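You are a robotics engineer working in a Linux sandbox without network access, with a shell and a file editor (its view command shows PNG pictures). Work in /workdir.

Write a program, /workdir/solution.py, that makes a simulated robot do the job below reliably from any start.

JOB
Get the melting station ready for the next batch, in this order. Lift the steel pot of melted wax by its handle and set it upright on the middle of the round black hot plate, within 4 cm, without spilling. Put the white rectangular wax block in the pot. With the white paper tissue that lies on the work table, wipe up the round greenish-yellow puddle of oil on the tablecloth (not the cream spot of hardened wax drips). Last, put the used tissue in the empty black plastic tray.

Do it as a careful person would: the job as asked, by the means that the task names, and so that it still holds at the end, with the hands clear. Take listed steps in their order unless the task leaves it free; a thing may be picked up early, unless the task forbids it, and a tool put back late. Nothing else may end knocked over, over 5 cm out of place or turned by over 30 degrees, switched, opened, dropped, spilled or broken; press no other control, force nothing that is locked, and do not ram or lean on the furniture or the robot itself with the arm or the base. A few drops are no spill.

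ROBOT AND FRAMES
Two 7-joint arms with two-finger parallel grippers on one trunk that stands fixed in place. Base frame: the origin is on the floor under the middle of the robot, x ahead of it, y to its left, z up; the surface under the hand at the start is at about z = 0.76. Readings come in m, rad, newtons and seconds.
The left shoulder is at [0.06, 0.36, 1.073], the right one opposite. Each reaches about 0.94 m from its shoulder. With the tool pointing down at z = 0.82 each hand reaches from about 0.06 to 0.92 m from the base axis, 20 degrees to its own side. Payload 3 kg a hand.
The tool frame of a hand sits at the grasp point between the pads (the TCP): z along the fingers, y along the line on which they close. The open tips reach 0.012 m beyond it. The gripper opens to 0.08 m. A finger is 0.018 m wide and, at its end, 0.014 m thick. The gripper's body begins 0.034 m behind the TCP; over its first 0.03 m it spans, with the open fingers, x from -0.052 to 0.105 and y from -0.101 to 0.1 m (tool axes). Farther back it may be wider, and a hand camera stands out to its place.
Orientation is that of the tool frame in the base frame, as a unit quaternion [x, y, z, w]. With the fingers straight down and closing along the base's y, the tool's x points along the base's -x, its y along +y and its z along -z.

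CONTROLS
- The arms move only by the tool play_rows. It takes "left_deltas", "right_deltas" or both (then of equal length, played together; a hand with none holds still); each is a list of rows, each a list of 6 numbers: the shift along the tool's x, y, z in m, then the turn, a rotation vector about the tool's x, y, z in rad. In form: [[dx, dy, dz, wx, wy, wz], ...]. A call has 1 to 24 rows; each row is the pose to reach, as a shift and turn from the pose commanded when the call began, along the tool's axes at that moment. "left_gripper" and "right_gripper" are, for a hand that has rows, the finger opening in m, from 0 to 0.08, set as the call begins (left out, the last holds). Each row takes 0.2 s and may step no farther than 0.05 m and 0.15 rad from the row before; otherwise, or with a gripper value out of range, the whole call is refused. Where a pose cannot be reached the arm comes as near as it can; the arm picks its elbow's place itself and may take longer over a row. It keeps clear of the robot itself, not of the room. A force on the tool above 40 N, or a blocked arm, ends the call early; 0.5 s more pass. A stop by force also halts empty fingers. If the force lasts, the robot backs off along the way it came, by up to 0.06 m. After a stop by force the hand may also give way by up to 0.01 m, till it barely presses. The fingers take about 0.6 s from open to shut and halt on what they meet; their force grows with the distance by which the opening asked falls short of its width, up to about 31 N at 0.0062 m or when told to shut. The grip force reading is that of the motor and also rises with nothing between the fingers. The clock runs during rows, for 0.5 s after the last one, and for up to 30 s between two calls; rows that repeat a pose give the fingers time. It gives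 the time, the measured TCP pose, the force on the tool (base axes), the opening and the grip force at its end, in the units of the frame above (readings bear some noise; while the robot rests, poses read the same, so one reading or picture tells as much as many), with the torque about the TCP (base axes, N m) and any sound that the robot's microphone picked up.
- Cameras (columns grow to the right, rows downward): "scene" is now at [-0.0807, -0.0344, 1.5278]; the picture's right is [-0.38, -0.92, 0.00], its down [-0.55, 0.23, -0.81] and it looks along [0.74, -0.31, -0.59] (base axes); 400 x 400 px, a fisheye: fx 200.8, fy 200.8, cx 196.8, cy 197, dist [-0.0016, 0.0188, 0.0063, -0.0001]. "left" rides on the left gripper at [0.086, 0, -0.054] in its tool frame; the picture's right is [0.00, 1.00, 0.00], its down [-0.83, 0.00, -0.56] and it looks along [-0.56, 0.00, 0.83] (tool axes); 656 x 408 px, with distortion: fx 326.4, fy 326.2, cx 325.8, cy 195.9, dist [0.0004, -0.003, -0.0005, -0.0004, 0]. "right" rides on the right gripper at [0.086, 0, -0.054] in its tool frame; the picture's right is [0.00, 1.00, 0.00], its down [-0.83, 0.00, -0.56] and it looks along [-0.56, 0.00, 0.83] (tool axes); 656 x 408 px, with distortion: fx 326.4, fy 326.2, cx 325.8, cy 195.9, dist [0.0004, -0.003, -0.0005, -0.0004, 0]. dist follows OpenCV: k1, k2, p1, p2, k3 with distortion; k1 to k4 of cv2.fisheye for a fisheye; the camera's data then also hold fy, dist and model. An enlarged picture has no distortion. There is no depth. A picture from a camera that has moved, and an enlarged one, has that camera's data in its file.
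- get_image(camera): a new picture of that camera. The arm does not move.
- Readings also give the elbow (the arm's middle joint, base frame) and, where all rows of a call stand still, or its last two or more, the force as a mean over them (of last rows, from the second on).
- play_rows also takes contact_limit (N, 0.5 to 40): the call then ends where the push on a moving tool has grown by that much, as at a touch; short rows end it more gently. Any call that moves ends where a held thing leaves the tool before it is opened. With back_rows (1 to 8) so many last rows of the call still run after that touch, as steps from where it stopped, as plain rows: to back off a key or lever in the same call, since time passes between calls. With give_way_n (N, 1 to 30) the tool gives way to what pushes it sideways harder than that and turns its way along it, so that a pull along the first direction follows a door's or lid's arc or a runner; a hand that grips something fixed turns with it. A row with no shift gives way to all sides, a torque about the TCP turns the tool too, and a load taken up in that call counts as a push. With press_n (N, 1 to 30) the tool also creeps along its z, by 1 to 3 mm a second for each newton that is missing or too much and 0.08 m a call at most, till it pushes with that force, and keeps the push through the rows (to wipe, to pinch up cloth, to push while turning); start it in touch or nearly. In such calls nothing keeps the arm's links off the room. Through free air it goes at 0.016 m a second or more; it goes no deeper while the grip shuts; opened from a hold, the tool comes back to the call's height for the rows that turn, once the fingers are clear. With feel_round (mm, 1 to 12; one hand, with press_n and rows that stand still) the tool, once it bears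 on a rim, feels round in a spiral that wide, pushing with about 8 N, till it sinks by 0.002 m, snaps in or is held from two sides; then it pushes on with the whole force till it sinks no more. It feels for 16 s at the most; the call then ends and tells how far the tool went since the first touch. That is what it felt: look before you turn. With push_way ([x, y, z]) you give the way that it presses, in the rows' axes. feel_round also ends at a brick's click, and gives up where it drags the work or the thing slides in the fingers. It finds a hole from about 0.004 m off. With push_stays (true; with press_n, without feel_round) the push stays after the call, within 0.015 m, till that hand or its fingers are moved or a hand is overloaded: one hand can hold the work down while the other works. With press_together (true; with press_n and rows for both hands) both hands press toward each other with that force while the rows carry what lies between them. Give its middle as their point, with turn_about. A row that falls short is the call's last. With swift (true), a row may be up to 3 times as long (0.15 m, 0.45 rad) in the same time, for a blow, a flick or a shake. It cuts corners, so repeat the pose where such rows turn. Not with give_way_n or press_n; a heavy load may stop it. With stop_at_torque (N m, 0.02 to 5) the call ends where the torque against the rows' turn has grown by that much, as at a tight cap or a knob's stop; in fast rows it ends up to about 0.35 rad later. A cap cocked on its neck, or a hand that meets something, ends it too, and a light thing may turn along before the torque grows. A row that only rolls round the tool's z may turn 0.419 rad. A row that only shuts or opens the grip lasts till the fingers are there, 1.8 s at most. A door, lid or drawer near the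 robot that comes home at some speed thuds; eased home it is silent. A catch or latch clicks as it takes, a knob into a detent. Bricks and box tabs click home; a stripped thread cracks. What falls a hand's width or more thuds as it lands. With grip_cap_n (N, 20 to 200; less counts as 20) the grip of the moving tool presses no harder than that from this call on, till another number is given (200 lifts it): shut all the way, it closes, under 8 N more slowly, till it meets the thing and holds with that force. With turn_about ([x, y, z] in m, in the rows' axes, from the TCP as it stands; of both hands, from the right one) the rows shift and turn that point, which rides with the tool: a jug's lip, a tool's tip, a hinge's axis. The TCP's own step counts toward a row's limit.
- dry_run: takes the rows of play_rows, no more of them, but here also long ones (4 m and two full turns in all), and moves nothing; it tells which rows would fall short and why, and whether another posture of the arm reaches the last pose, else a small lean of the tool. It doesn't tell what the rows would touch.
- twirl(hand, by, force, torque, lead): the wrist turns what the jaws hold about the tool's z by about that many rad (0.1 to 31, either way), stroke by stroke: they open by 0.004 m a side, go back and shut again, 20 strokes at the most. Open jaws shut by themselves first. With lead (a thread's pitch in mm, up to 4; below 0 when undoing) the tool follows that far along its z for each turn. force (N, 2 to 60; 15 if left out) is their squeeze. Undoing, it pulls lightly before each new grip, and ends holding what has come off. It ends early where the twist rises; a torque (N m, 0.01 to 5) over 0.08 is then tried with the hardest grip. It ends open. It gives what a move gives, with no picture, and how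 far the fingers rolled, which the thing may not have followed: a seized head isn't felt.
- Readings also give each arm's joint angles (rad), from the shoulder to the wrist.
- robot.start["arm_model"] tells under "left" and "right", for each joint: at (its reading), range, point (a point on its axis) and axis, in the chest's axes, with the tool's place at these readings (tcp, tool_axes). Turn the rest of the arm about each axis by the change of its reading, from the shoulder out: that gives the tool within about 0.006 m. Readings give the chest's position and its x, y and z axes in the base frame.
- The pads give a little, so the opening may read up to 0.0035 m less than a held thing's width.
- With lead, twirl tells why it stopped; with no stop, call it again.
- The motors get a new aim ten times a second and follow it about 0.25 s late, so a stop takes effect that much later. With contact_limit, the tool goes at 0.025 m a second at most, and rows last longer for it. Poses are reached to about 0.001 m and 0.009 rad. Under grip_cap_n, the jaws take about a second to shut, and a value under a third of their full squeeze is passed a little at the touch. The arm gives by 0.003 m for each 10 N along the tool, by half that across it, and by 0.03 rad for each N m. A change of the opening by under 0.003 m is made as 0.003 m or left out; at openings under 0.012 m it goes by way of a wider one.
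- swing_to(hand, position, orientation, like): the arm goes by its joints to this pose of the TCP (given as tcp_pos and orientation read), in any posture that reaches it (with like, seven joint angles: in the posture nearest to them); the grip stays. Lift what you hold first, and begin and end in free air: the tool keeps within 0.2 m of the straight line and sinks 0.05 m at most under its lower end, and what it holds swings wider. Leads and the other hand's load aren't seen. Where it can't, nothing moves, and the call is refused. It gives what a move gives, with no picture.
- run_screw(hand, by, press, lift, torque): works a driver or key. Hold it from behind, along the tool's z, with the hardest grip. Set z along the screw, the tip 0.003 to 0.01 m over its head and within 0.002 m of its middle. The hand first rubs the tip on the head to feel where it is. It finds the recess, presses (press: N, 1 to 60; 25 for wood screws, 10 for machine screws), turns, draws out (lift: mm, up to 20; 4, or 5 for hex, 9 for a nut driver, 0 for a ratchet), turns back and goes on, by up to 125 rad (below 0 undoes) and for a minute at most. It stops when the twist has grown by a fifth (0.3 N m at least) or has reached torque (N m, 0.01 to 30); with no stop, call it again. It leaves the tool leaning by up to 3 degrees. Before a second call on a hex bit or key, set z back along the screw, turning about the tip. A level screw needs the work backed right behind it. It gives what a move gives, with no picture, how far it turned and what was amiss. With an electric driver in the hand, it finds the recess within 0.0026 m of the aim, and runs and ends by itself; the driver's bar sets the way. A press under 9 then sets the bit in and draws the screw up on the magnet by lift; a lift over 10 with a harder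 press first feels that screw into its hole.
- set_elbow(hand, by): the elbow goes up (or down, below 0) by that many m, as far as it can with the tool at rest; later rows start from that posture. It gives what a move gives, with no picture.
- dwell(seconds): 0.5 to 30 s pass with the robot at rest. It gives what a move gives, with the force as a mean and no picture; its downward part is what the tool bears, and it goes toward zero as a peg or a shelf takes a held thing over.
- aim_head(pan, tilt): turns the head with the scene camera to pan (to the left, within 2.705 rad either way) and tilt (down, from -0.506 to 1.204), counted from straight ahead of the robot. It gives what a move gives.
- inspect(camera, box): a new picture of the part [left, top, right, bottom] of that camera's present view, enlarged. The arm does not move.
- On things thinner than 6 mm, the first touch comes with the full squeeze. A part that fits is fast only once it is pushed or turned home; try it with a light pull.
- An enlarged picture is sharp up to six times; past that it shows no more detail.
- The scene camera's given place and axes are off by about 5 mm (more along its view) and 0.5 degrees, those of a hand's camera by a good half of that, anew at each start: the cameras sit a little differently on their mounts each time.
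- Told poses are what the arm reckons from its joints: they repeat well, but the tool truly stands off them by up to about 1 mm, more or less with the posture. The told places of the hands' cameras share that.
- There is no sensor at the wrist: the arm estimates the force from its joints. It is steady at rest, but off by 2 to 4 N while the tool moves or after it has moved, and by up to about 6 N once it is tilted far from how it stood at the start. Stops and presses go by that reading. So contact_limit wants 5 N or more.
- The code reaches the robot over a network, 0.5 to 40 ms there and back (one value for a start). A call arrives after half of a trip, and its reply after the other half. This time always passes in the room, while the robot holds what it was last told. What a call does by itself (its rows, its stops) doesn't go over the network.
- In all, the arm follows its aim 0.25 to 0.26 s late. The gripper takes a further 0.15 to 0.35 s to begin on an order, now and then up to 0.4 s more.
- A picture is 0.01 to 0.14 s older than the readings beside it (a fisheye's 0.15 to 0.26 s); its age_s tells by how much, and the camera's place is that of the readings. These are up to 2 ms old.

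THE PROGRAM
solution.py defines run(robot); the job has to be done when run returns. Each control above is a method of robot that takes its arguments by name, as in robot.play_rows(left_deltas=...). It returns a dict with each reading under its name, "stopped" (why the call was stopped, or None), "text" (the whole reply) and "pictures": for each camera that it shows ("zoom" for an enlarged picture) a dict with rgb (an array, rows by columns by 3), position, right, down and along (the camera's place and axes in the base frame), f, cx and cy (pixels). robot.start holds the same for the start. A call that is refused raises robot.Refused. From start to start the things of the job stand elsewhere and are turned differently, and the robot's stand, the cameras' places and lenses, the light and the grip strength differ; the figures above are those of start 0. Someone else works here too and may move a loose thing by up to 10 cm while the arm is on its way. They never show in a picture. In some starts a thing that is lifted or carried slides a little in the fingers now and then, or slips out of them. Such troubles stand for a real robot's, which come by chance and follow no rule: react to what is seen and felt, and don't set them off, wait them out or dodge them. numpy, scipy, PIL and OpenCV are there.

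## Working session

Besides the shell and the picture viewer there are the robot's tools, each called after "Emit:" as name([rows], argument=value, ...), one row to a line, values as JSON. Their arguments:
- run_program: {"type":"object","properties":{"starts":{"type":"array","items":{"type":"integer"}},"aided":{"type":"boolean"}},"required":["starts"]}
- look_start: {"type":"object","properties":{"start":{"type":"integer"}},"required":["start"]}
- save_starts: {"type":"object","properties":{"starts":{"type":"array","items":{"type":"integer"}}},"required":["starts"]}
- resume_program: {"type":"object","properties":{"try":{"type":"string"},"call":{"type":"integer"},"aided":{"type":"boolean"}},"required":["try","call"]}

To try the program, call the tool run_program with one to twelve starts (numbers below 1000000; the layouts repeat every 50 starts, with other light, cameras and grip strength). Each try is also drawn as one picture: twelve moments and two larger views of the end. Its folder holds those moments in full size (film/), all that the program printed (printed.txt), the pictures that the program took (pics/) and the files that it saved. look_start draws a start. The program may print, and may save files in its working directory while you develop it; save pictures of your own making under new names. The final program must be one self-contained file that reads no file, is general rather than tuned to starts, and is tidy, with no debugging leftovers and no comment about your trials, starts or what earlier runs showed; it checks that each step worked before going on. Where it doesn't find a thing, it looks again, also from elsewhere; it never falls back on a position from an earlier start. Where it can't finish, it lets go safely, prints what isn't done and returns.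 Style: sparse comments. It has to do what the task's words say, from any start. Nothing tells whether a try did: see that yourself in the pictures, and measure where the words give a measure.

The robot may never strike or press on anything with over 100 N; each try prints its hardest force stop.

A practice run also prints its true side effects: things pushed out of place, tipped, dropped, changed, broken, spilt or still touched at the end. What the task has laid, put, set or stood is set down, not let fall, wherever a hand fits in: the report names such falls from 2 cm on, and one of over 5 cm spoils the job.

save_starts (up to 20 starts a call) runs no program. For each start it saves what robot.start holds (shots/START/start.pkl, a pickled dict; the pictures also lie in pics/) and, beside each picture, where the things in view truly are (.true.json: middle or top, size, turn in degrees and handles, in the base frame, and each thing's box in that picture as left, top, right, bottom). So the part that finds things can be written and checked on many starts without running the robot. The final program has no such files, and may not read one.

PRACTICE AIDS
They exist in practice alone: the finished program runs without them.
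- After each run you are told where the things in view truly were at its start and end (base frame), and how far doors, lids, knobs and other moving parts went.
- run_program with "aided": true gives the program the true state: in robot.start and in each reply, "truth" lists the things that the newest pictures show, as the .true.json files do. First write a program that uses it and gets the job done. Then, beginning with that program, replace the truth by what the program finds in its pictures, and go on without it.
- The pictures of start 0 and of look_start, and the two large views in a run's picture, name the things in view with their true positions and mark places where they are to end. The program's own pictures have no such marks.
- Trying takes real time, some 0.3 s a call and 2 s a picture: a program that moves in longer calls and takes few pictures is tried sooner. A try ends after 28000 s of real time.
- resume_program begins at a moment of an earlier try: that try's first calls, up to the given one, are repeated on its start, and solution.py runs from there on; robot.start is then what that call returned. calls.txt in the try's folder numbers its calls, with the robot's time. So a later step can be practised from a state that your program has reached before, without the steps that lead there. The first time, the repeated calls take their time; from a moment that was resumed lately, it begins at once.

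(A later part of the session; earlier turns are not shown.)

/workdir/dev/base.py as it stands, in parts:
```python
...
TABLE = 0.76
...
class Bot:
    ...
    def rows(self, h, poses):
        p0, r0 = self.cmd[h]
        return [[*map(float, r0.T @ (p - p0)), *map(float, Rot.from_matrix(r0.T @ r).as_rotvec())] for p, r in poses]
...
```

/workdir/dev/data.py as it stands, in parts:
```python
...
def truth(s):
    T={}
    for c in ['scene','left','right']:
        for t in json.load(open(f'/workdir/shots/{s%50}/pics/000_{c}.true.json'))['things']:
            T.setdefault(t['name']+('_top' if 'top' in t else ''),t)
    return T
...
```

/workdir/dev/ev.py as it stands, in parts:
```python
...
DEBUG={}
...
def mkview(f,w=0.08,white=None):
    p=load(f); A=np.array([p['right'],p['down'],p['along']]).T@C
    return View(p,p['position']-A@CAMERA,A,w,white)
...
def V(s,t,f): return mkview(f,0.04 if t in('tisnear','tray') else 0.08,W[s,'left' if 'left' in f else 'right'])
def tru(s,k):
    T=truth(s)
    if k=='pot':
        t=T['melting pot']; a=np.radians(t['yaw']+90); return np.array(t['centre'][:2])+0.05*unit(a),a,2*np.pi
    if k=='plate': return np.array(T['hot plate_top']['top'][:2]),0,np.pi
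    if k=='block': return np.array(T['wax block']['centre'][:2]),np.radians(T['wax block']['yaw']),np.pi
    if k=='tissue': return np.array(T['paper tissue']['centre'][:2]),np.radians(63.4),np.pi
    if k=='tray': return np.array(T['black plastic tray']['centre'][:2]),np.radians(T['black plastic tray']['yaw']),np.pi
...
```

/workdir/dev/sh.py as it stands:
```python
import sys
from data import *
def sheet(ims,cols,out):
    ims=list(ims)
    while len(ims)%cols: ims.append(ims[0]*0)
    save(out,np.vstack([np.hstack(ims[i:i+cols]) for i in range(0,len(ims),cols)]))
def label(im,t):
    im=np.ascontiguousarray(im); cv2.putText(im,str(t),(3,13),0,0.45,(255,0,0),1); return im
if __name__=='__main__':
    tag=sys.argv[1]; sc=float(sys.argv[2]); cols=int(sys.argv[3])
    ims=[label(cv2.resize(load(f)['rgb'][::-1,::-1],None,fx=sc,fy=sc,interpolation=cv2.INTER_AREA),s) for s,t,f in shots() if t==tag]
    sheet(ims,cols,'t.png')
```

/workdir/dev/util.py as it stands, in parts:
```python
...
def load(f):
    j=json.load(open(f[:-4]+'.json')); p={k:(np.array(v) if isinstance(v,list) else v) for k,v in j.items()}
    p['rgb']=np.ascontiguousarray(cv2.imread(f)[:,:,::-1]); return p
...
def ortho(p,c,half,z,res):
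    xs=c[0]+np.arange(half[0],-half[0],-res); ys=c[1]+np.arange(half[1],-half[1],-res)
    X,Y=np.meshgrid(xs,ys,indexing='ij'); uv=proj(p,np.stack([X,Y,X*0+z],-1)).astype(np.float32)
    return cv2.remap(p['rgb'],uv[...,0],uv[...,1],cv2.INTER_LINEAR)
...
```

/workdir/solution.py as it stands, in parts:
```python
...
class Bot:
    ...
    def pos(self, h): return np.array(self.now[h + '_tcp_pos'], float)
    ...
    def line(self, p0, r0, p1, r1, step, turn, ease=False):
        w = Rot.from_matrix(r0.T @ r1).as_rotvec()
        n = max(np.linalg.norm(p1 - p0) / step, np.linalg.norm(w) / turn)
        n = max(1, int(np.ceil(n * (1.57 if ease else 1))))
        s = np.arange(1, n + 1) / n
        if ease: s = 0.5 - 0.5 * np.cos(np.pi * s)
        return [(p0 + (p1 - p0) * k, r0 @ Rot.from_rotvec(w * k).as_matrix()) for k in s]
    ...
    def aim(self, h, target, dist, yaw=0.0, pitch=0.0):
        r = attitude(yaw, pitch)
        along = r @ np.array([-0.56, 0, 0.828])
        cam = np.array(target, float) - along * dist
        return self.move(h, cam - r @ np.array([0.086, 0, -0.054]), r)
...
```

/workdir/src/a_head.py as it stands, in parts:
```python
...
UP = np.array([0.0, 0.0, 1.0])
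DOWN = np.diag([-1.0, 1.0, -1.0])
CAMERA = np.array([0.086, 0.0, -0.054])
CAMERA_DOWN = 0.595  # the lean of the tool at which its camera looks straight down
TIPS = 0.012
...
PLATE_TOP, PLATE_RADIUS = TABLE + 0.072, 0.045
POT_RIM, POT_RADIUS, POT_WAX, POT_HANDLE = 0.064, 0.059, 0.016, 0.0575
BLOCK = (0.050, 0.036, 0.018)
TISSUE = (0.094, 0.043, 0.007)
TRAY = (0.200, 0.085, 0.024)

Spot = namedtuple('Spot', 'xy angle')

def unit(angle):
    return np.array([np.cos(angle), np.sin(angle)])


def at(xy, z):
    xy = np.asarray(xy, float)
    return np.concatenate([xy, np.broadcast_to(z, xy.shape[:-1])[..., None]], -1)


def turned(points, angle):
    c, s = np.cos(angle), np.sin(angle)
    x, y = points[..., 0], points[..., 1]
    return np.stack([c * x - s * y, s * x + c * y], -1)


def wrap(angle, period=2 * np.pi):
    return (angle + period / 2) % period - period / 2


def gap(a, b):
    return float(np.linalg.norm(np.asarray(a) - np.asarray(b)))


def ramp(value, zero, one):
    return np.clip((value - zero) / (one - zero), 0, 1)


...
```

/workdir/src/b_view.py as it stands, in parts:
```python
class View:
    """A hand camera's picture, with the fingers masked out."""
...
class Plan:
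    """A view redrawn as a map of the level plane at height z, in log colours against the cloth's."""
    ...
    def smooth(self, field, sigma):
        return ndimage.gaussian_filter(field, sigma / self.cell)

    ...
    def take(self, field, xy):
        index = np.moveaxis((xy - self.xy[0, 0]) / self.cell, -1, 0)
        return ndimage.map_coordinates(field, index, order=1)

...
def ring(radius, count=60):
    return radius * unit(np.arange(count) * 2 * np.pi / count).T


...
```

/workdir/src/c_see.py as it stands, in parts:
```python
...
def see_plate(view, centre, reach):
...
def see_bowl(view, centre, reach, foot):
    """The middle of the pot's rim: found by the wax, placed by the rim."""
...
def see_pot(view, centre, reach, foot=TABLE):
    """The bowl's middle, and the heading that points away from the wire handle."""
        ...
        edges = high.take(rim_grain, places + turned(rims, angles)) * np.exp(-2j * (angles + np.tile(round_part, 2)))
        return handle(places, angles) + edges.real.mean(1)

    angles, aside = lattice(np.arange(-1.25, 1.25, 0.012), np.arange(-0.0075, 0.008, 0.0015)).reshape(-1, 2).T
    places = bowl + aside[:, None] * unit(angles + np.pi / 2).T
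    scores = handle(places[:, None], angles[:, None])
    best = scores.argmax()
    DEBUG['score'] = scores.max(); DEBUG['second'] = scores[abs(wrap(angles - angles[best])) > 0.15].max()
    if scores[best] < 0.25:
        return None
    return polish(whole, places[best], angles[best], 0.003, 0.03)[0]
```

View /workdir/dev/t.png

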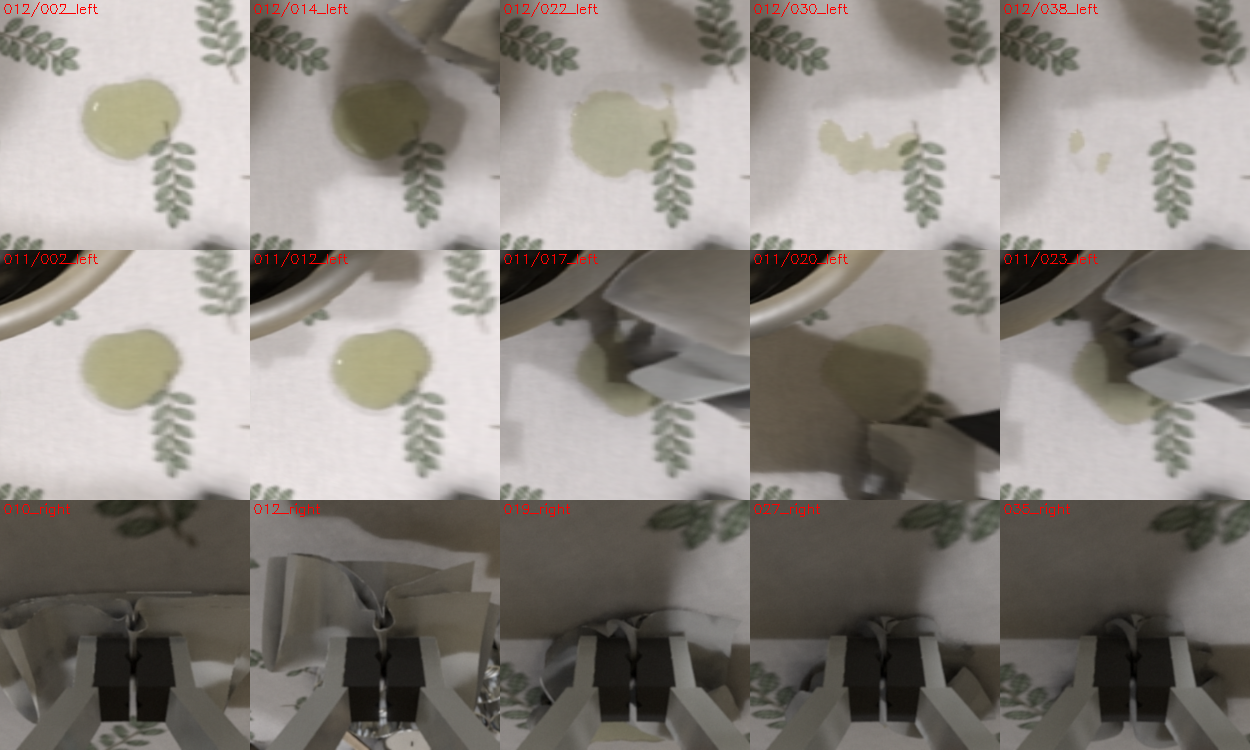

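```bash
cd /workdir/dev; python - <<'E'
from ev import *
ims=[];rows=[[],[],[],[]]
w=mkview('/workdir/runs/012_start0/pics/002_left.png').white
items=[(f'/workdir/runs/012_start0/pics/{n}_left.png',w,(0.498,-0.099),n) for n in ('014','022','038')]
for s,tag in ((58,'ov3'),(69,'blocknear'),(77,'ov3'),(62,'ov3'),(73,'ov3')):
    f=[f for a,t,f in S if a==s and t==tag][0]; T=truth(s); c=np.array(T['hot plate_top']['top'][:2])-[0.332,0.309]
    items.append((f,W[s,'left' if 'left' in f else 'right'],c,s))
for f,w,c,n in items:
    v=mkview(f,0.08,w); pl=Plan(v,c,0.085,0.76,0.001)
    g=lambda x,a,b: np.dstack([(ramp(pl.smooth(x,0.001),a,b)*255).astype(np.uint8)[::-1,::-1][:170,:170]]*3)
    rows[0].append(label(ortho(load(f),c,(0.085,0.085),0.76,0.001)[:170,:170],n))
    rows[1].append(g(pl.warm+0.28*pl.light,0,0.15)); rows[2].append(g(pl.green,0,0.06))
    o=(pl.smooth(pl.warm+0.28*pl.light,0.001)>0.04)&(pl.smooth(pl.green,0.001)>0.012)
    rows[3].append(np.dstack([(o*255).astype(np.uint8)[::-1,::-1][:170,:170]]*3))
sheet(sum(rows,[]),len(items),'t.png')
E
```

```text
(no output)
```

View /workdir/dev/t.png

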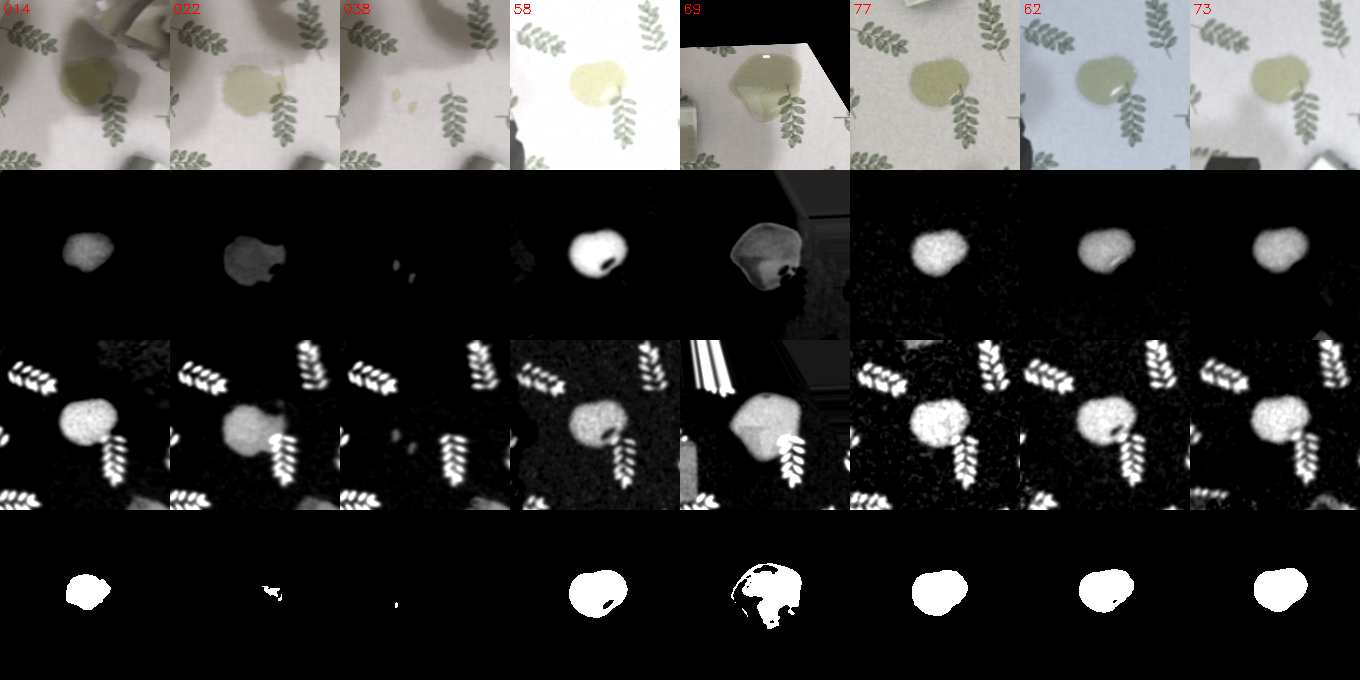

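```bash
cd /workdir/src; sed -i 's/if scores\[best\] < 0.25:/if scores[best] < 0.22:/' c_see.py; cat >> c_see.py <<'E'
def oil_patches(view, centre, reach):
    """The yellow-green patches on the cloth, each as its points, one to a square millimetre."""
    plan = Plan(view, centre, reach, TABLE, 0.001)
    green, yellow = plan.smooth(plan.green, 0.0012), plan.smooth(plan.warm + 0.28 * plan.light, 0.0012)
    oil = (green > 0.018) & (green < 0.11) & (yellow > 0.012) & (plan.warm < 0.55) & (plan.light > -1.2) & plan.seen
    labels, count = ndimage.label(ndimage.binary_opening(oil, iterations=1))
    patches = []
    for i, box in enumerate(ndimage.find_objects(labels), 1):
        inside = labels[box] == i
        if inside.sum() >= 12 and np.median(green[box][inside]) > 0.022:
            patches.append(plan.xy[box][inside])
    return patches


def see_puddle(view, centre, reach):
    for points in sorted(oil_patches(view, centre, reach + 0.04), key=len, reverse=True):
        xy = points.mean(0)
        radius = np.linalg.norm(points - xy, axis=1).max()
        around = Plan(view, xy, radius + 0.02, TABLE, 0.002)
        cloth = around.seen & (around.light > -1.0) & (abs(around.warm + 0.28 * around.light) < 0.08)
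        on_cloth = around.take(cloth.astype(float), xy + ring(radius + 0.012)).mean()
        DEBUG.setdefault('c', []).append((len(points), round(radius, 3), round(on_cloth, 2), xy.round(2).tolist()))
        if 400 < len(points) < 9000 and len(points) * 1e-6 > radius ** 2 and on_cloth > 0.6 and gap(xy, centre) < reach:
            return Spot(xy, 0.0)
    return None


E
cd ../dev; python - <<'E'
from ev import *
for s,t,f in S:
    if t not in('ov1','ov2','ov3','block','tray'): continue
    v=V(s,t,f); c=tru(s,'plate')[0]-[0.332,0.309]; DEBUG.clear()
    r=see_puddle(v,v.eye[:2],0.35)
    near=[len(p) for p in oil_patches(v,c,0.1) if gap(p.mean(0),c)>0.02]
    if t in('ov3',) or (r is not None and gap(r.xy,c)>0.012) or (r is None and t=='ov1') or near: print(s,t,None if r is None else ((r.xy-c)*1000).round(),[x for x in DEBUG.get('c',[]) if x[0]>300],near)
w=mkview('/workdir/runs/012_start0/pics/002_left.png').white
for n in ('002','022','030','038'): print(n,[len(p) for p in oil_patches(mkview(f'/workdir/runs/012_start0/pics/{n}_left.png',0.08,w),(0.498,-0.099),0.08)])
E
```

```text
52 ov2 None [(889, np.float64(0.026), np.float64(0.08), [0.53, 0.15]), (468, np.float64(0.017), np.float64(0.28), [0.87, -0.14]), (417, np.float64(0.026), np.float64(0.35), [0.79, 0.23]), (355, np.float64(0.052), np.float64(0.52), [0.55, 0.1])] [24]
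52 ov3 [ 3. -1.] [(2180, np.float64(0.031), np.float64(0.92), [0.5, -0.05])] [211]
52 tray [ 3. -1.] [(2186, np.float64(0.031), np.float64(0.98), [0.5, -0.05])] [147]
58 ov3 [ 3. -2.] [(2034, np.float64(0.03), np.float64(1.0), [0.45, -0.15])] []
64 ov1 [ 2. -2.] [(3318, np.float64(0.037), np.float64(0.95), [0.5, -0.1])] [1110]
64 ov2 [407.  41.] [(728, np.float64(0.027), np.float64(0.28), [1.0, 0.14]), (658, np.float64(0.016), np.float64(1.0), [0.9, -0.06])] [643]
64 block [ 1. -1.] [(3414, np.float64(0.037), np.float64(0.85), [0.5, -0.1])] [1478]
64 ov3 [ 2. -0.] [(3188, np.float64(0.038), np.float64(0.94), [0.5, -0.1])] [25, 19, 22, 16]
64 tray None [(1634, np.float64(0.039), np.float64(0.52), [0.5, -0.11]), (490, np.float64(0.022), np.float64(0.27), [0.64, -0.67])] [43, 14, 108, 62, 12]
75 ov3 [ 2. -1.] [(2197, np.float64(0.031), np.float64(0.98), [0.55, -0.05])] []
50 ov3 [ 1. -2.] [(2156, np.float64(0.031), np.float64(1.0), [0.5, -0.1])] []
51 ov1 [ 5. -2.] [(2239, np.float64(0.031), np.float64(1.0), [0.55, -0.1])] [838]
51 ov3 [ 9. -0.] [(2233, np.float64(0.031), np.float64(1.0), [0.56, -0.1])] [643]
51 tray [ 9. -0.] [(2246, np.float64(0.031), np.float64(0.97), [0.56, -0.1])] [710]
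57 ov2 [404. 172.] [(409, np.float64(0.015), np.float64(0.99), [0.85, 0.02])] []
57 ov3 [1. 1.] [(2214, np.float64(0.031), np.float64(0.98), [0.45, -0.15])] []
62 ov1 [  7. -10.] [(1854, np.float64(0.032), np.float64(0.64), [0.46, -0.16])] []
62 ov3 [ 6. -0.] [(2095, np.float64(0.031), np.float64(0.93), [0.45, -0.15])] []
66 ov3 [ 4. -4.] [(2110, np.float64(0.03), np.float64(0.95), [0.5, -0.1])] []
66 tray [ 136. -572.] [(444, np.float64(0.019), np.float64(0.73), [0.63, -0.67])] []
69 ov2 None [(478, np.float64(0.018), np.float64(0.27), [0.88, -0.15]), (406, np.float64(0.021), np.float64(0.0), [0.57, 0.11])] [66]
69 ov3 [ 5. -4.] [(3100, np.float64(0.037), np.float64(0.91), [0.5, -0.05])] []
69 tray None [(618, np.float64(0.023), np.float64(0.55), [0.5, -0.08])] [85, 611]
73 ov3 [ 7. -5.] [(2073, np.float64(0.03), np.float64(0.97), [0.5, -0.1])] []
73 tray None [(702, np.float64(0.026), np.float64(0.5), [0.5, -0.12])] [702]
76 ov1 [6. 2.] [(2260, np.float64(0.032), np.float64(1.0), [0.55, -0.1])] [913]
76 ov3 [ 3. -3.] [(2135, np.float64(0.03), np.float64(1.0), [0.55, -0.1])] [16, 15, 98, 14]
76 tray [ 2. -3.] [(2138, np.float64(0.031), np.float64(1.0), [0.55, -0.1])] [235, 17]
77 ov3 [ 4. -4.] [(2182, np.float64(0.031), np.float64(0.97), [0.55, -0.05])] [14, 14]
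79 ov1 [3. 1.] [(2163, np.float64(0.031), np.float64(0.98), [0.5, -0.1])] [316]
79 ov3 [ 1. -2.] [(2100, np.float64(0.03), np.float64(0.96), [0.5, -0.1])] [179]
79 tray None [(1238, np.float64(0.03), np.float64(0.59), [0.5, -0.11]), (376, np.float64(0.015), np.float64(0.84), [0.63, -0.67])] [14]
002 [2159]
022 [2162]
030 [815]
038 []
```

```bash
cd /workdir; grep -v "paper tissue" runs/012_start0/printed.txt | cut -c1-200; grep -v "melting pot\|wax block" runs/007_start0/printed.txt | cut -c1-200; grep "wax block" runs/007_start0/printed.txt | tail -2; python - <<'E'
import pickle,numpy as np
L=[];R=[];Q=[]
for i in range(30):
    s=pickle.load(open(f'/workdir/shots/{i}/start.pkl','rb')); L.append(s['left_tcp_pos']);R.append(s['right_tcp_pos']);Q+= [np.abs(s['left_orientation']),np.abs(s['right_orientation'])]
for A in (L,R,Q): print(np.min(A,0),np.max(A,0))
E
cd dev; python - <<'E'
from ev import *
for s,t,f in S:
    if t=='tray' and s in(66,79,64) or (t=='ov3' and s in (58,66,64)):
        v=V(s,t,f)
        for p in oil_patches(v,(0.6,-0.4),0.4):
            if len(p)>300:
                pl=Plan(v,p.mean(0),0.05,0.76,0.001); print(s,t,len(p),p.mean(0).round(2),[round(float(np.median(pl.take(x,p))),3) for x in (pl.light,pl.warm,pl.green)])
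E
```

```text
touch t 9.1 [0.681, -0.1144, 0.7743] F [0.5, 1.2, 2.3] M [-0.12, 0.23, 0.1] w 0.0302 g 0.2 stop stopped in row 8 (right hand): the force on the tool changed by as much as was asked; the commanded pose
press t 9.8 [0.681, -0.1147, 0.7741] F [1.2, 2.4, 4.7] M [-0.18, 0.2, -0.14] w 0.0302 g 0.3 stop None
grip t 12.6 [0.6812, -0.1148, 0.774] F [1.8, -0.8, 2.8] M [-0.13, 0.38, 0.19] w 0.002 g 30.9 stop None
down t 17.4 [0.5428, -0.1208, 0.7742] F [-0.2, 1.2, 2.1] M [-0.32, 0.08, 0.22] w 0.002 g 30.7 stop None
drag t 21.3 [0.4536, -0.0761, 0.7735] F [4.3, -0.5, 2.0] M [-0.16, 0.31, 0.0] w 0.002 g 31.3 stop None
down t 26.0 [0.5426, -0.121, 0.7734] F [-0.4, 0.6, 0.7] M [-0.1, 0.39, 0.17] w 0.002 g 31.5 stop None
drag t 29.9 [0.4538, -0.0765, 0.7735] F [4.2, -2.2, 3.7] M [-0.02, 0.21, 0.03] w 0.002 g 31.0 stop None
down t 34.5 [0.5427, -0.121, 0.7735] F [0.0, 2.0, 1.7] M [-0.31, 0.03, 0.08] w 0.002 g 30.5 stop None
drag t 38.5 [0.4528, -0.0764, 0.7736] F [2.8, 1.5, 1.4] M [-0.17, 0.25, 0.14] w 0.002 g 30.7 stop None
down t 12.6 [0.4748, 0.0903, 0.8181] F [-0.9, 1.8, 1.7] M [-0.18, -0.07, -0.03] w 0.06 g 0.1 stop None
grip t 14.5 [0.4748, 0.0904, 0.818] F [-1.3, 2.3, 1.6] M [-0.2, -0.13, -0.06] w 0.0328 g 31.2 stop None
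lift t 18.2 [0.4748, 0.0891, 0.9662] F [-0.1, 0.7, -3.4] M [-0.15, -0.02, -0.14] w 0.0328 g 31.4 stop None
over t 23.3 [0.7274, 0.1893, 0.9688] F [-0.7, 2.6, -1.8] M [-0.36, 0.03, -0.09] w 0.0328 g 31.3 stop None
low t 26.1 [0.7266, 0.1891, 0.9013] F [-1.0, 2.1, 0.6] M [-0.2, 0.21, -0.02] w 0.0328 g 31.0 stop None
low t 26.9 [0.7275, 0.189, 0.8993] F [-0.9, 2.8, -0.2] M [-0.34, 0.17, -0.04] w 0.0328 g 30.6 stop None
low t 27.6 [0.7267, 0.1895, 0.895] F [0.3, 0.9, 0.1] M [-0.29, 0.24, 0.07] w 0.0328 g 31.2 stop None
low t 28.4 [0.7275, 0.1896, 0.8924] F [0.0, 1.8, 0.6] M [-0.31, 0.32, 0.0] w 0.0328 g 31.4 stop None
low t 29.1 [0.7271, 0.1887, 0.8903] F [0.6, 2.6, 2.7] M [-0.2, 0.11, -0.05] w 0.0328 g 30.8 stop None
low t 29.8 [0.7267, 0.1876, 0.8887] F [-1.0, 1.5, 3.8] M [-0.14, -0.06, 0.04] w 0.0328 g 30.6 stop None
open t 32.6 [0.7269, 0.1879, 0.8887] F [-0.9, 1.8, 1.2] M [-0.24, -0.07, -0.08] w 0.0498 g 0.2 stop None
up t 34.1 [0.7292, 0.1908, 0.984] F [-0.5, 0.0, -0.6] M [-0.03, -0.21, 0.0] w 0.0498 g 0.0 stop None
block yaw -2.111848394913139
[-0.141, 1.051, 1.522, 1.803, -1.077, 1.41, -3.644]
down t 44.8 [0.399, -0.1595, 0.7783] F [-2.1, 0.0, 2.0] M [-0.02, -0.24, 0.03] w 0.0698 g 0.0 stop None
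grip t 46.8 [0.3989, -0.1589, 0.7781] F [-2.0, 0.4, 1.1] M [-0.07, -0.23, 0.07] w 0.0352 g 31.2 stop None
lift t 48.4 [0.3997, -0.1583, 0.9786] F [0.9, 0.8, -1.4] M [0.01, -0.01, -0.09] w 0.0352 g 31.1 stop None
over t 52.6 [0.8301, 0.2097, 0.9788] F [-1.7, 2.3, -0.4] M [-0.19, -0.39, -0.04] w 0.0352 g 30.8 stop None
in t 57.1 [0.8308, 0.2092, 0.8895] F [-0.6, 0.9, 1.5] M [-0.03, -0.14, -0.06] w 0.0352 g 30.8 stop None
in t 61.4 [0.8299, 0.211, 0.8592] F [0.2, 1.1, 2.3] M [-0.09, -0.1, -0.08] w 0.0352 g 30.8 stop stopped in row 18 (left hand): the force on the tool changed by as much as was asked; the commanded pose
open t 63.1 [0.8299, 0.211, 0.8592] F [0.1, 1.2, 2.4] M [-0.09, -0.11, -0.07] w 0.0462 g 0.1 stop None
    wax block {'centre': [0.831, 0.211, 0.851], 'yaw': 0.0, 'tilt': 0, 'foot_top_z': [0.842, 0.86]}
    wax block {'centre': [0.831, 0.211, 0.845], 'yaw': 0.0, 'tilt': 0, 'foot_top_z': [0.836, 0.854]}
[0.461  0.0947 1.0433] [0.6554 0.3219 1.1443]
[ 0.4407 -0.3711  1.0385] [ 0.6622 -0.173   1.1391]
[0. 1. 0. 0.] [0.001 1.    0.001 0.001]
58 ov3 2041 [ 0.45 -0.15] [-0.032, 0.144, 0.042]
64 ov3 3184 [ 0.5 -0.1] [-0.279, 0.118, 0.041]
64 ov3 458 [ 0.64 -0.67] [0.04, 0.253, 0.026]
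64 tray 1663 [ 0.5  -0.11] [-0.254, 0.13, 0.042]
64 tray 491 [ 0.64 -0.67] [0.058, 0.27, 0.027]
66 ov3 1241 [ 0.33 -0.17] [0.078, 0.0, 0.032]
66 ov3 2108 [ 0.5 -0.1] [-0.32, 0.194, 0.055]
66 ov3 555 [ 0.64 -0.67] [0.027, 0.24, 0.031]
66 tray 445 [ 0.63 -0.67] [-0.083, 0.262, 0.025]
79 tray 1238 [ 0.5  -0.11] [-0.243, 0.198, 0.055]
79 tray 383 [ 0.63 -0.67] [-0.085, 0.27, 0.025]
```

```bash
cd /workdir/src; python - <<'E'
s=open('c_see.py').read()
s=s.replace("""        if inside.sum() >= 12 and np.median(green[box][inside]) > 0.022:
""","""        tint, warm = np.median(green[box][inside]), np.median(plan.warm[box][inside])
        if inside.sum() >= 12 and warm > 0.04 and tint > max(0.017, 0.18 * warm):  # cream wax is less green
""").replace("oil = (green > 0.018)","oil = (green > 0.014)").replace("if 400 < len(points) < 9000","if 700 < len(points) < 12000")
s=s.replace("""        DEBUG.setdefault('c', []).append((len(points), round(radius, 3), round(on_cloth, 2), xy.round(2).tolist()))
""","""        DEBUG.setdefault('area', len(points)); DEBUG.setdefault('cloth', on_cloth)
""")
open('c_see.py','w').write(s)
s=open('a_head.py').read()
s=s.replace("CAMERA_DOWN =","SIGHT = np.array([-0.56, 0.0, 0.828])\nCAMERA_DOWN =")
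open('a_head.py','w').write(s)
E
cat > d_arm.py <<'E'
class Unfinished(Exception):
    pass


def attitude(turn, lean):
    """Fingers down, turned about the vertical; a lean above 0 raises the camera's side of the hand."""
    return Rotation.from_euler('ZY', [turn, lean]).as_matrix() @ DOWN


class Arm:
    def __init__(self, robot, side):
        self.robot, self.side, self.white = robot, side, None
        self.shoulder = np.add(robot.start['chest position'], robot.start['arm_model'][side]['point'][0])
        self.outward = -np.pi if side == 'left' else np.pi  # the turn that puts the camera on the far side
        self.turn, self.parked = 0.0, False
        self.read(robot.start)
        self.settle(self.turn)

    def read(self, reply):
        self.pos = np.array(reply[self.side + '_tcp_pos'], float)
        self.axes = Rotation.from_quat(reply[self.side + '_orientation']).as_matrix()
        self.width = float(reply[self.side + '_width'])
        DEBUG['F'] = reply[self.side + '_contact_force']

    def settle(self, turn):
        """Takes the measured pose for the commanded one."""
        self.aim, self.aim_axes = self.pos, self.axes
        self.turn = turn + wrap(np.arctan2(-self.axes[0, 1], self.axes[1, 1]) - turn)
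        self.lean = np.arctan2(self.axes[2, 0], -self.axes[2, 2])

    def play(self, poses, opening=None, **options):
        """Goes through (position, turn, lean) poses; gives the reason if it was stopped."""
        self.parked = False
        if opening is not None:
            options[self.side + '_gripper'] = float(opening)
        for first in range(0, len(poses), 24):
            part = poses[first:first + 24]
            back = self.aim_axes.T
            rows = [[*back @ (p - self.aim), *Rotation.from_matrix(back @ attitude(turn, lean)).as_rotvec()]
                    for p, turn, lean in part]
            reply = self.robot.play_rows(**{self.side + '_deltas': np.array(rows).tolist()}, **options)
            self.read(reply)
            self.aim, self.turn, self.lean = part[-1]
            self.aim_axes = attitude(self.turn, self.lean)
            if reply['stopped'] or gap(self.pos, self.aim) > 0.01:
                log('STOP/SHORT', self.side, self.pos, self.aim, reply['stopped'], reply['text'][:300])
                self.settle(part[len(part) // 2][1])
                return reply['stopped'] or 'out of reach'
        return None

    def move(self, position, turn=None, lean=None, step=0.045, ease=False, **options):
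        start = np.array([*self.aim, self.turn, self.lean])
        end = np.array([*position, self.turn if turn is None else turn, self.lean if lean is None else lean])
        rows = max(gap(start[:3], end[:3]) / step, gap(start[3:], end[3:]) / (2.8 * step), 1)
        share = np.linspace(0, 1, int(np.ceil(rows * (1.6 if ease else 1))) + 1)[1:]
        if ease:
            share = (1 - np.cos(np.pi * share)) / 2
        return self.play([(p[:3], p[3], p[4]) for p in start + share[:, None] * (end - start)], **options)

    def grip(self, opening):
        return self.play([(self.aim, self.turn, self.lean)] * 5, opening)

    def rise(self, z=CRUISE, **options):
        return self.move(at(self.aim[:2], z), **options) if self.aim[2] < z - 0.002 else None

    def travel(self, position, turn, lean, **options):
        """Up, across above everything on the table, and down."""
        stopped = self.rise(**options) or self.move(at(position[:2], max(position[2], CRUISE)), turn, lean, **options)
        return stopped or (self.move(position, **options) if position[2] < CRUISE else None)

    def park(self):
        if not self.parked:
            self.travel(np.array(PARK[self.side]), self.turn, 0.0)
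            self.parked = True

    def view(self):
        reply = self.robot.get_image(camera=self.side)
        self.read(reply)
        view = View(reply['pictures'][self.side], self.pos, self.axes, self.width, self.white)
        self.white = view.white
        return view

    def look(self, xy, z, height, turn=None, lean=None):
        turn = self.outward if turn is None else turn
        if lean is None:
            lean = np.interp(gap(xy, self.shoulder[:2]), [0.3, 0.5], [0.1, CAMERA_DOWN])
        axes = attitude(turn, lean)
        sight = axes @ SIGHT
        self.travel(at(xy, z) + sight * height / sight[2] - axes @ CAMERA, turn, lean)
        return self.view()

    def turns(self, angle):
        """The turns within the wrist's range that put the tool's x along this line."""
        middle = self.outward * 0.55
        return [t for t in wrap(angle, np.pi) + np.pi * np.arange(-2, 3) if abs(t - middle) < 2.3]

    def lean_to_reach(self, position, turn):
        """The least lean that brings the wrist within the arm's length, or None."""
        for lean in sorted(np.arange(-8, 9) * 0.04, key=abs):
            tool = attitude(turn, lean)[:, 2]
            flange = position - 0.207 * tool - self.shoulder
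            aside = flange - tool * (flange @ tool)
            if np.linalg.norm(flange - 0.088 * aside / np.linalg.norm(aside)) < 0.712:
                return float(lean)
        return None


E
cat > e_job.py <<'E'
Thing = namedtuple('Thing', 'name see glimpse z')


def glimpse_pot(view, centre, reach):
    bowl = see_bowl(view, centre, reach, TABLE)
    return None if bowl is None else Spot(bowl, 0.0)


def see_pot_on_plate(view, centre, reach):
    return see_pot(view, centre, reach, PLATE_TOP)


THE_POT = Thing('pot', see_pot, glimpse_pot, TABLE + POT_RIM)
THE_SET_POT = Thing('pot on the hot plate', see_pot_on_plate, see_pot_on_plate, PLATE_TOP + POT_RIM)
THE_PLATE = Thing('hot plate', see_plate, see_plate, PLATE_TOP)
THE_BLOCK = Thing('wax block', see_block, see_block, TABLE + BLOCK[2])
THE_TISSUE = Thing('tissue', see_tissue, see_tissue, TABLE + TISSUE[2])
THE_PUDDLE = Thing('oil puddle', see_puddle, see_puddle, TABLE)
THE_TRAY = Thing('tray', see_tray, see_tray, TABLE + TRAY[2])


class Job:
    def __init__(self, robot):
        self.left, self.right = Arm(robot, 'left'), Arm(robot, 'right')
        self.last = {}

    def other(self, arm):
        return self.right if arm is self.left else self.left

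    def look(self, arm, xy, z, height=0.28):
        self.other(arm).park()
        return arm.look(xy, z, height)

    def look_closely(self, arm, thing, xy):
        for _ in range(3):
            DEBUG.clear()
            spot = thing.see(self.look(arm, xy, thing.z), xy, 0.12)
            log('close', arm.side, thing.name, spot, DEBUG)
            if spot is None or gap(spot.xy, xy) < 0.035:
                break
            xy = spot.xy
        if spot:
            self.last[thing] = spot
        return spot

    def find(self, arm, thing):
        """Looks where the thing last was, then all over the table with one hand's camera after the other."""
        spot = self.look_closely(arm, thing, self.last[thing].xy) if thing in self.last else None
        lookouts = [(eye, np.array(xy)) for eye in (arm, self.other(arm)) for xy in LOOKOUTS[eye.side]]
        for eye, xy in lookouts:
            if spot:
                break
            DEBUG.clear()
            spot = thing.glimpse(self.look(eye, xy, TABLE, 0.46), xy, 0.35)
            log('wide', eye.side, thing.name, spot, DEBUG)
            spot = spot and self.look_closely(eye, thing, spot.xy)
        if spot is None:
            raise Unfinished(f'the {thing.name} was not found')
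        return spot

    def approach(self, arm, thing, hover):
        """Brings the hand over the thing with hover(spot), and makes sure that it is still there."""
        spot = self.find(arm, thing)
        for _ in range(5):
            hover(spot)
            DEBUG.clear()
            again = thing.see(arm.view(), spot.xy, 0.04)
            log('hover', thing.name, again, DEBUG)
            if again and gap(again.xy, spot.xy) < 0.012:
                return spot
            before, spot = spot, self.find(arm, thing)
            if gap(before.xy, spot.xy) < 0.008:
                hover(spot)
                return spot
        raise Unfinished(f'the {thing.name} does not stay in place')

    def watch_plate(self, plate):
        """The hot plate as the right hand's camera sees it from the side, past the pot."""
        return see_plate(self.right.look(plate, PLATE_TOP, 0.35, turn=1.15, lean=-0.3), plate, 0.15)

    def grip_pot(self, thing):
        arm = self.left

        def hover(pot):
            self.other(arm).park()
            grasp = at(pot.xy - POT_GRIP * unit(pot.angle), thing.z - POT_RIM + POT_HANDLE)
            arm.travel(grasp + 0.07 * UP, pot.angle + arm.outward, POT_LEAN, opening=0.07)

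        pot = self.approach(arm, thing, hover)
        grasp = at(pot.xy - POT_GRIP * unit(pot.angle), thing.z - POT_RIM + POT_HANDLE)
        if not arm.move(grasp, step=0.01, contact_limit=8):
            arm.grip(0.04)
            arm.grip(0.0)
            log('pot width', arm.width, self.pot_in_hand())
            if 0.026 < arm.width < 0.038:
                return True
        self.let_go(arm)
        return False

    def pot_in_hand(self):
        """How far ahead of the fingers the bowl's middle is, or None if the pot is not held."""
        arm = self.left
        ahead = unit(arm.turn - arm.outward)
        DEBUG.clear()
        bowl = see_bowl(arm.view(), arm.pos[:2] + POT_GRIP * ahead, 0.05, arm.pos[2] - POT_HANDLE)
        log('in hand', arm.width, None if bowl is None else turned(bowl - arm.pos[:2], arm.outward - arm.turn), DEBUG)
        if not 0.018 < arm.width < 0.04:
            return None
        return POT_GRIP if bowl is None else float(np.clip((bowl - arm.pos[:2]) @ ahead, 0.08, 0.16))

    def carry_pot(self):
        arm, plate = self.left, self.last[THE_PLATE].xy
        low, ahead = PLATE_TOP + POT_HANDLE, unit(POT_HEADING)
        high, turn = low + 0.05, POT_HEADING + arm.outward
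        if arm.move(at(arm.aim[:2], high), step=0.015, ease=True) or self.pot_in_hand() is None:
            return False
        if arm.move(at(plate - (POT_GRIP + 0.15) * ahead, high), turn, step=0.02, ease=True):
            return False
        seen = self.watch_plate(plate)
        log('watch', seen, DEBUG)
        if seen and gap(seen.xy, plate) > 0.025:
            plate, self.last[THE_PLATE] = seen.xy, seen
        if arm.move(at(plate - POT_GRIP * ahead, high), step=0.02, ease=True):
            return False
        if arm.move(at(arm.aim[:2], low + 0.02), step=0.01, ease=True):
            return False
        reach = self.pot_in_hand()
        if reach is None or arm.move(at(plate - reach * ahead, low + 0.015), step=0.005, ease=True):
            return False
        arm.move(at(arm.aim[:2], low - 0.001), step=0.003, contact_limit=10)
        log('set', arm.pos, DEBUG['F'])
        return True

    def let_go(self, arm, opening=0.06):
        arm.grip(opening)
        arm.move(arm.aim + 0.04 * UP, step=0.015)
        arm.rise(opening=0.08)

    def pot_onto_plate(self):
        self.find(self.left, THE_PLATE)
        thing = THE_POT
        for _ in range(5):
            if not self.grip_pot(thing):
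                continue
            if not self.carry_pot():
                self.last[THE_POT] = Spot(self.left.pos[:2] + POT_GRIP * unit(self.left.turn - self.left.outward), 0.0)
                self.put_down(self.left, TABLE + POT_HANDLE)
            self.let_go(self.left)
            plate = self.last[THE_PLATE].xy
            pot = self.look_closely(self.left, THE_SET_POT, plate)
            if pot and gap(pot.xy, plate) < 0.022:
                return
            thing = THE_SET_POT if pot and gap(pot.xy, plate) < 0.06 else THE_POT
        raise Unfinished('the pot could not be set on the hot plate')

    def put_down(self, arm, z):
        """Lowers whatever the hand still holds till it bears."""
        if arm.width > 0.001:
            arm.move(at(arm.aim[:2], z), step=0.01, contact_limit=6)

    def grip_block(self, arm):
        def hover(block):
            self.other(arm).park()
            grasp = at(block.xy, THE_BLOCK.z)
            clutter = self.last[THE_PLATE].xy - block.xy
            options = [(turn, arm.lean_to_reach(grasp, turn)) for turn in arm.turns(block.angle)]
            options = [(turn, lean) for turn, lean in options if lean is not None]
            if not options:
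                raise Unfinished('the wax block is out of reach')
            near = np.linalg.norm(clutter) < 0.4
            turn, lean = min(options, key=lambda o: abs(o[1]) * 20 + (-unit(o[0]) @ clutter * 20 if near else 0)
                             + abs(o[0] - arm.outward) / 3)
            arm.travel(grasp + 0.07 * UP, turn, lean, opening=0.07)

        block = self.approach(arm, THE_BLOCK, hover)
        if not arm.move(at(block.xy, THE_BLOCK.z), step=0.01, contact_limit=8):
            arm.grip(0.0)
            log('block width', arm.width)
            if abs(arm.width - BLOCK[1]) < 0.004 and not arm.rise(step=0.03) and abs(arm.width - BLOCK[1]) < 0.004:
                return True
            self.put_down(arm, THE_BLOCK.z)
        self.let_go(arm, 0.07)
        return False

    def lay_block(self):
        arm = self.left
        for _ in range(2):
            pot = self.find(arm, THE_SET_POT)
            if arm.width < 0.01:
                return
            azimuth = np.arctan2(*(pot.xy - arm.shoulder[:2])[::-1])
            turn = arm.outward + np.clip(azimuth, -0.1, 0.1)
            low = at(pot.xy, PLATE_TOP + 0.034)
            lean = arm.lean_to_reach(low, turn)
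            lean = 0.3 if lean is None else lean
            low += 0.03 * abs(lean) * UP - 0.01 * attitude(turn, lean)[:, 2] * [1, 1, 0]
            log('lay', low, turn, lean)
            if arm.travel(low + 0.075 * UP, turn, lean, step=0.03):
                continue
            arm.move(low, step=0.01, contact_limit=6)
            log('laid', arm.pos, arm.width, DEBUG['F'])
            if arm.pos[2] < low[2] + 0.02:
                arm.grip(arm.width + 0.011)
                arm.rise(step=0.02)
                return

    def block_into_pot(self):
        for _ in range(5):
            if not self.grip_block(self.left):
                continue
            self.lay_block()
            pot = self.find(self.left, THE_SET_POT)
            view = self.left.view()
            plan = Plan(view, pot.xy, 0.05, PLATE_TOP + 0.022, 0.001)
            pale = (plan.light > -0.9) & (plan.warm < 0.4) & (np.linalg.norm(plan.xy - pot.xy, axis=-1) < 0.045)
            log('pale', pale.sum())
            if pale.sum() > 600:
                return
        raise Unfinished('the wax block could not be put in the pot')

    def pinch_tissue(self):
        """Both fingertips press on the tissue and gather a pleat; the rest of it lies under them as a pad."""
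        arm = self.right

        def hover(tissue):
            self.other(arm).park()
            touch = at(tissue.xy, TABLE + TIPS)
            turn = min(arm.turns(tissue.angle + np.pi / 2), key=lambda t: abs(t - arm.outward))
            arm.travel(touch + 0.07 * UP, turn, arm.lean_to_reach(touch, turn) or 0.0, opening=0.036)

        tissue = self.approach(arm, THE_TISSUE, hover)
        arm.move(at(tissue.xy, TABLE + TIPS + 0.025), step=0.02)
        arm.move(at(tissue.xy, TABLE + TIPS - 0.004), step=0.003, contact_limit=5)
        self.touch = arm.pos[2]
        log('touch', arm.pos, DEBUG['F'])
        if self.touch < TABLE + TIPS + 0.006:
            arm.move(arm.aim - 0.002 * UP)
            arm.grip(0.0)
            log('tissue width', arm.width, DEBUG['F'])
            stopped = arm.move(arm.aim + 0.06 * UP, step=0.02)
            arm.view()
            log('tissue width', arm.width, stopped)
            if not stopped and arm.width > 0.0008:
                return True
        self.let_go(arm)
        return False

    def stroke(self, middle, turn, half):
        arm, along = self.right, unit(turn)
        z = self.touch - 0.001
        start, end = at(middle - half * along, z), at(middle + half * along, z)
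        if arm.aim[2] > z + 0.05:
            stopped = arm.travel(start + 0.02 * UP, turn, 0.0, step=0.035)
        else:
            stopped = arm.move(start + 0.02 * UP, turn, 0.0, step=0.035)
        path = [start + 0.01 * UP, start + 0.004 * UP, *np.linspace(start, end, 17), end + 0.01 * UP, end + 0.03 * UP]
        stopped = stopped or arm.play([(p, turn, 0.0) for p in path])
        log('stroke', middle, turn, arm.width, stopped)
        return stopped

    def wipe_oil(self):
        arm = self.right
        puddle = self.find(arm, THE_PUDDLE)
        oil = np.concatenate(oil_patches(arm.view(), puddle.xy, 0.07))
        tray = self.find(arm, THE_TRAY)
        for _ in range(4):
            if self.pinch_tissue():
                break
        else:
            raise Unfinished('the tissue could not be picked up')
        turn = arm.turn
        for _ in range(5):
            local = turned(oil, -turn)
            low, high = local.min(0), local.max(0)
            lanes = int(np.ceil((high[1] - low[1]) / 0.025))
            offsets = (np.arange(lanes) - (lanes - 1) / 2) * (high[1] - low[1]) / lanes
            for offset in sorted(offsets, key=abs):
                self.stroke(turned((low + high) / 2 + [0, offset], turn), turn, (high[0] - low[0]) / 2 + 0.022)
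            patches = oil_patches(self.look(arm, puddle.xy, TABLE), puddle.xy, 0.085)
            log('oil', [(len(p), p.mean(0).round(3)) for p in patches])
            if sum(map(len, patches)) < 20:
                return
            oil = np.concatenate(patches)
        raise Unfinished('some oil is left')

    def tissue_into_tray(self):
        arm = self.right
        tray = self.find(arm, THE_TRAY)
        low = at(tray.xy, self.touch + 0.008)
        turn = min(arm.turns(tray.angle + np.pi / 2), key=lambda t: abs(t - arm.outward))
        arm.travel(low + 0.07 * UP, turn, arm.lean_to_reach(low, turn) or 0.0, step=0.035)
        arm.view()
        arm.move(low, step=0.01, contact_limit=6)
        log('tray', arm.pos)
        arm.grip(0.06)
        arm.view()
        arm.move(arm.aim + 0.04 * UP, step=0.015)
        arm.view()
        self.look(arm, tray.xy, THE_TRAY.z)


def run(robot):
    job = Job(robot)
    steps = [('set the pot on the hot plate', job.pot_onto_plate), ('put the wax block in the pot', job.block_into_pot),
             ('wipe up the oil', job.wipe_oil), ('put the tissue in the tray', job.tissue_into_tray)]
    try:
        while steps:
            steps[0][1]()
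            steps.pop(0)
    except (Unfinished, robot.Refused) as trouble:
        print(f'Stopped: {trouble}. Not done: ' + ', '.join(name for name, _ in steps) + '.')
    job.left.park()
    job.right.park()
E
python - <<'E'
s=open('/workdir/src/a_head.py').read()
s=s.replace("Spot = namedtuple","""POT_GRIP, POT_LEAN, POT_HEADING = 0.105, 0.62, 0.2  # so leant, the hand bears on the handle's end and keeps the pot level
CRUISE = TABLE + 0.19
PARK = {'left': (0.45, 0.33, 1.12), 'right': (0.42, -0.55, 1.12)}
LOOKOUTS = {'left': [(0.68, 0.1), (0.45, -0.05), (0.6, -0.2), (0.38, -0.22), (0.42, 0.2), (0.82, 0.2)],
            'right': [(0.55, -0.2), (0.5, -0.4), (0.68, -0.42), (0.38, -0.25), (0.68, 0.0), (0.42, 0.0)]}

Spot = namedtuple""")
open('/workdir/src/a_head.py','w').write(s)
E
cat > /workdir/dev/build.py <<'E'
import sys,re
mode=sys.argv[1] if len(sys.argv)>1 else 'dev'
parts=[open(f'/workdir/src/{f}.py').read() for f in ('a_head','b_view','c_see','d_arm','e_job')]
if mode=='final':
    s=''.join(l for l in ''.join(parts).splitlines(True) if not re.match(r'\s*(log\(|DEBUG)',l))
    assert 'DEBUG' not in s and ' log(' not in s
else:
    parts.insert(1,'''DEBUG = {}
def fmt(x):
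    if isinstance(x, dict): return '{' + ' '.join(f'{k}={fmt(v)}' for k, v in x.items() if k != 'F') + '}'
    if isinstance(x, (list, tuple, np.ndarray)): return '(' + ' '.join(fmt(v) for v in x) + ')'
    return f'{x:.4f}'.rstrip('0') if isinstance(x, (float, np.floating)) else str(x)
def log(*a):
    open('log.txt', 'a').write(' '.join(fmt(x) for x in a) + '\\n')


''')
    s=''.join(parts)
    for extra in sys.argv[2:]: s+='\n\n'+open(extra).read()
compile(s,'s','exec'); open('/workdir/solution.py','w').write(s); print(len(s.splitlines()),'lines')
E
python /workdir/dev/build.py
```

```text
756 lines
```

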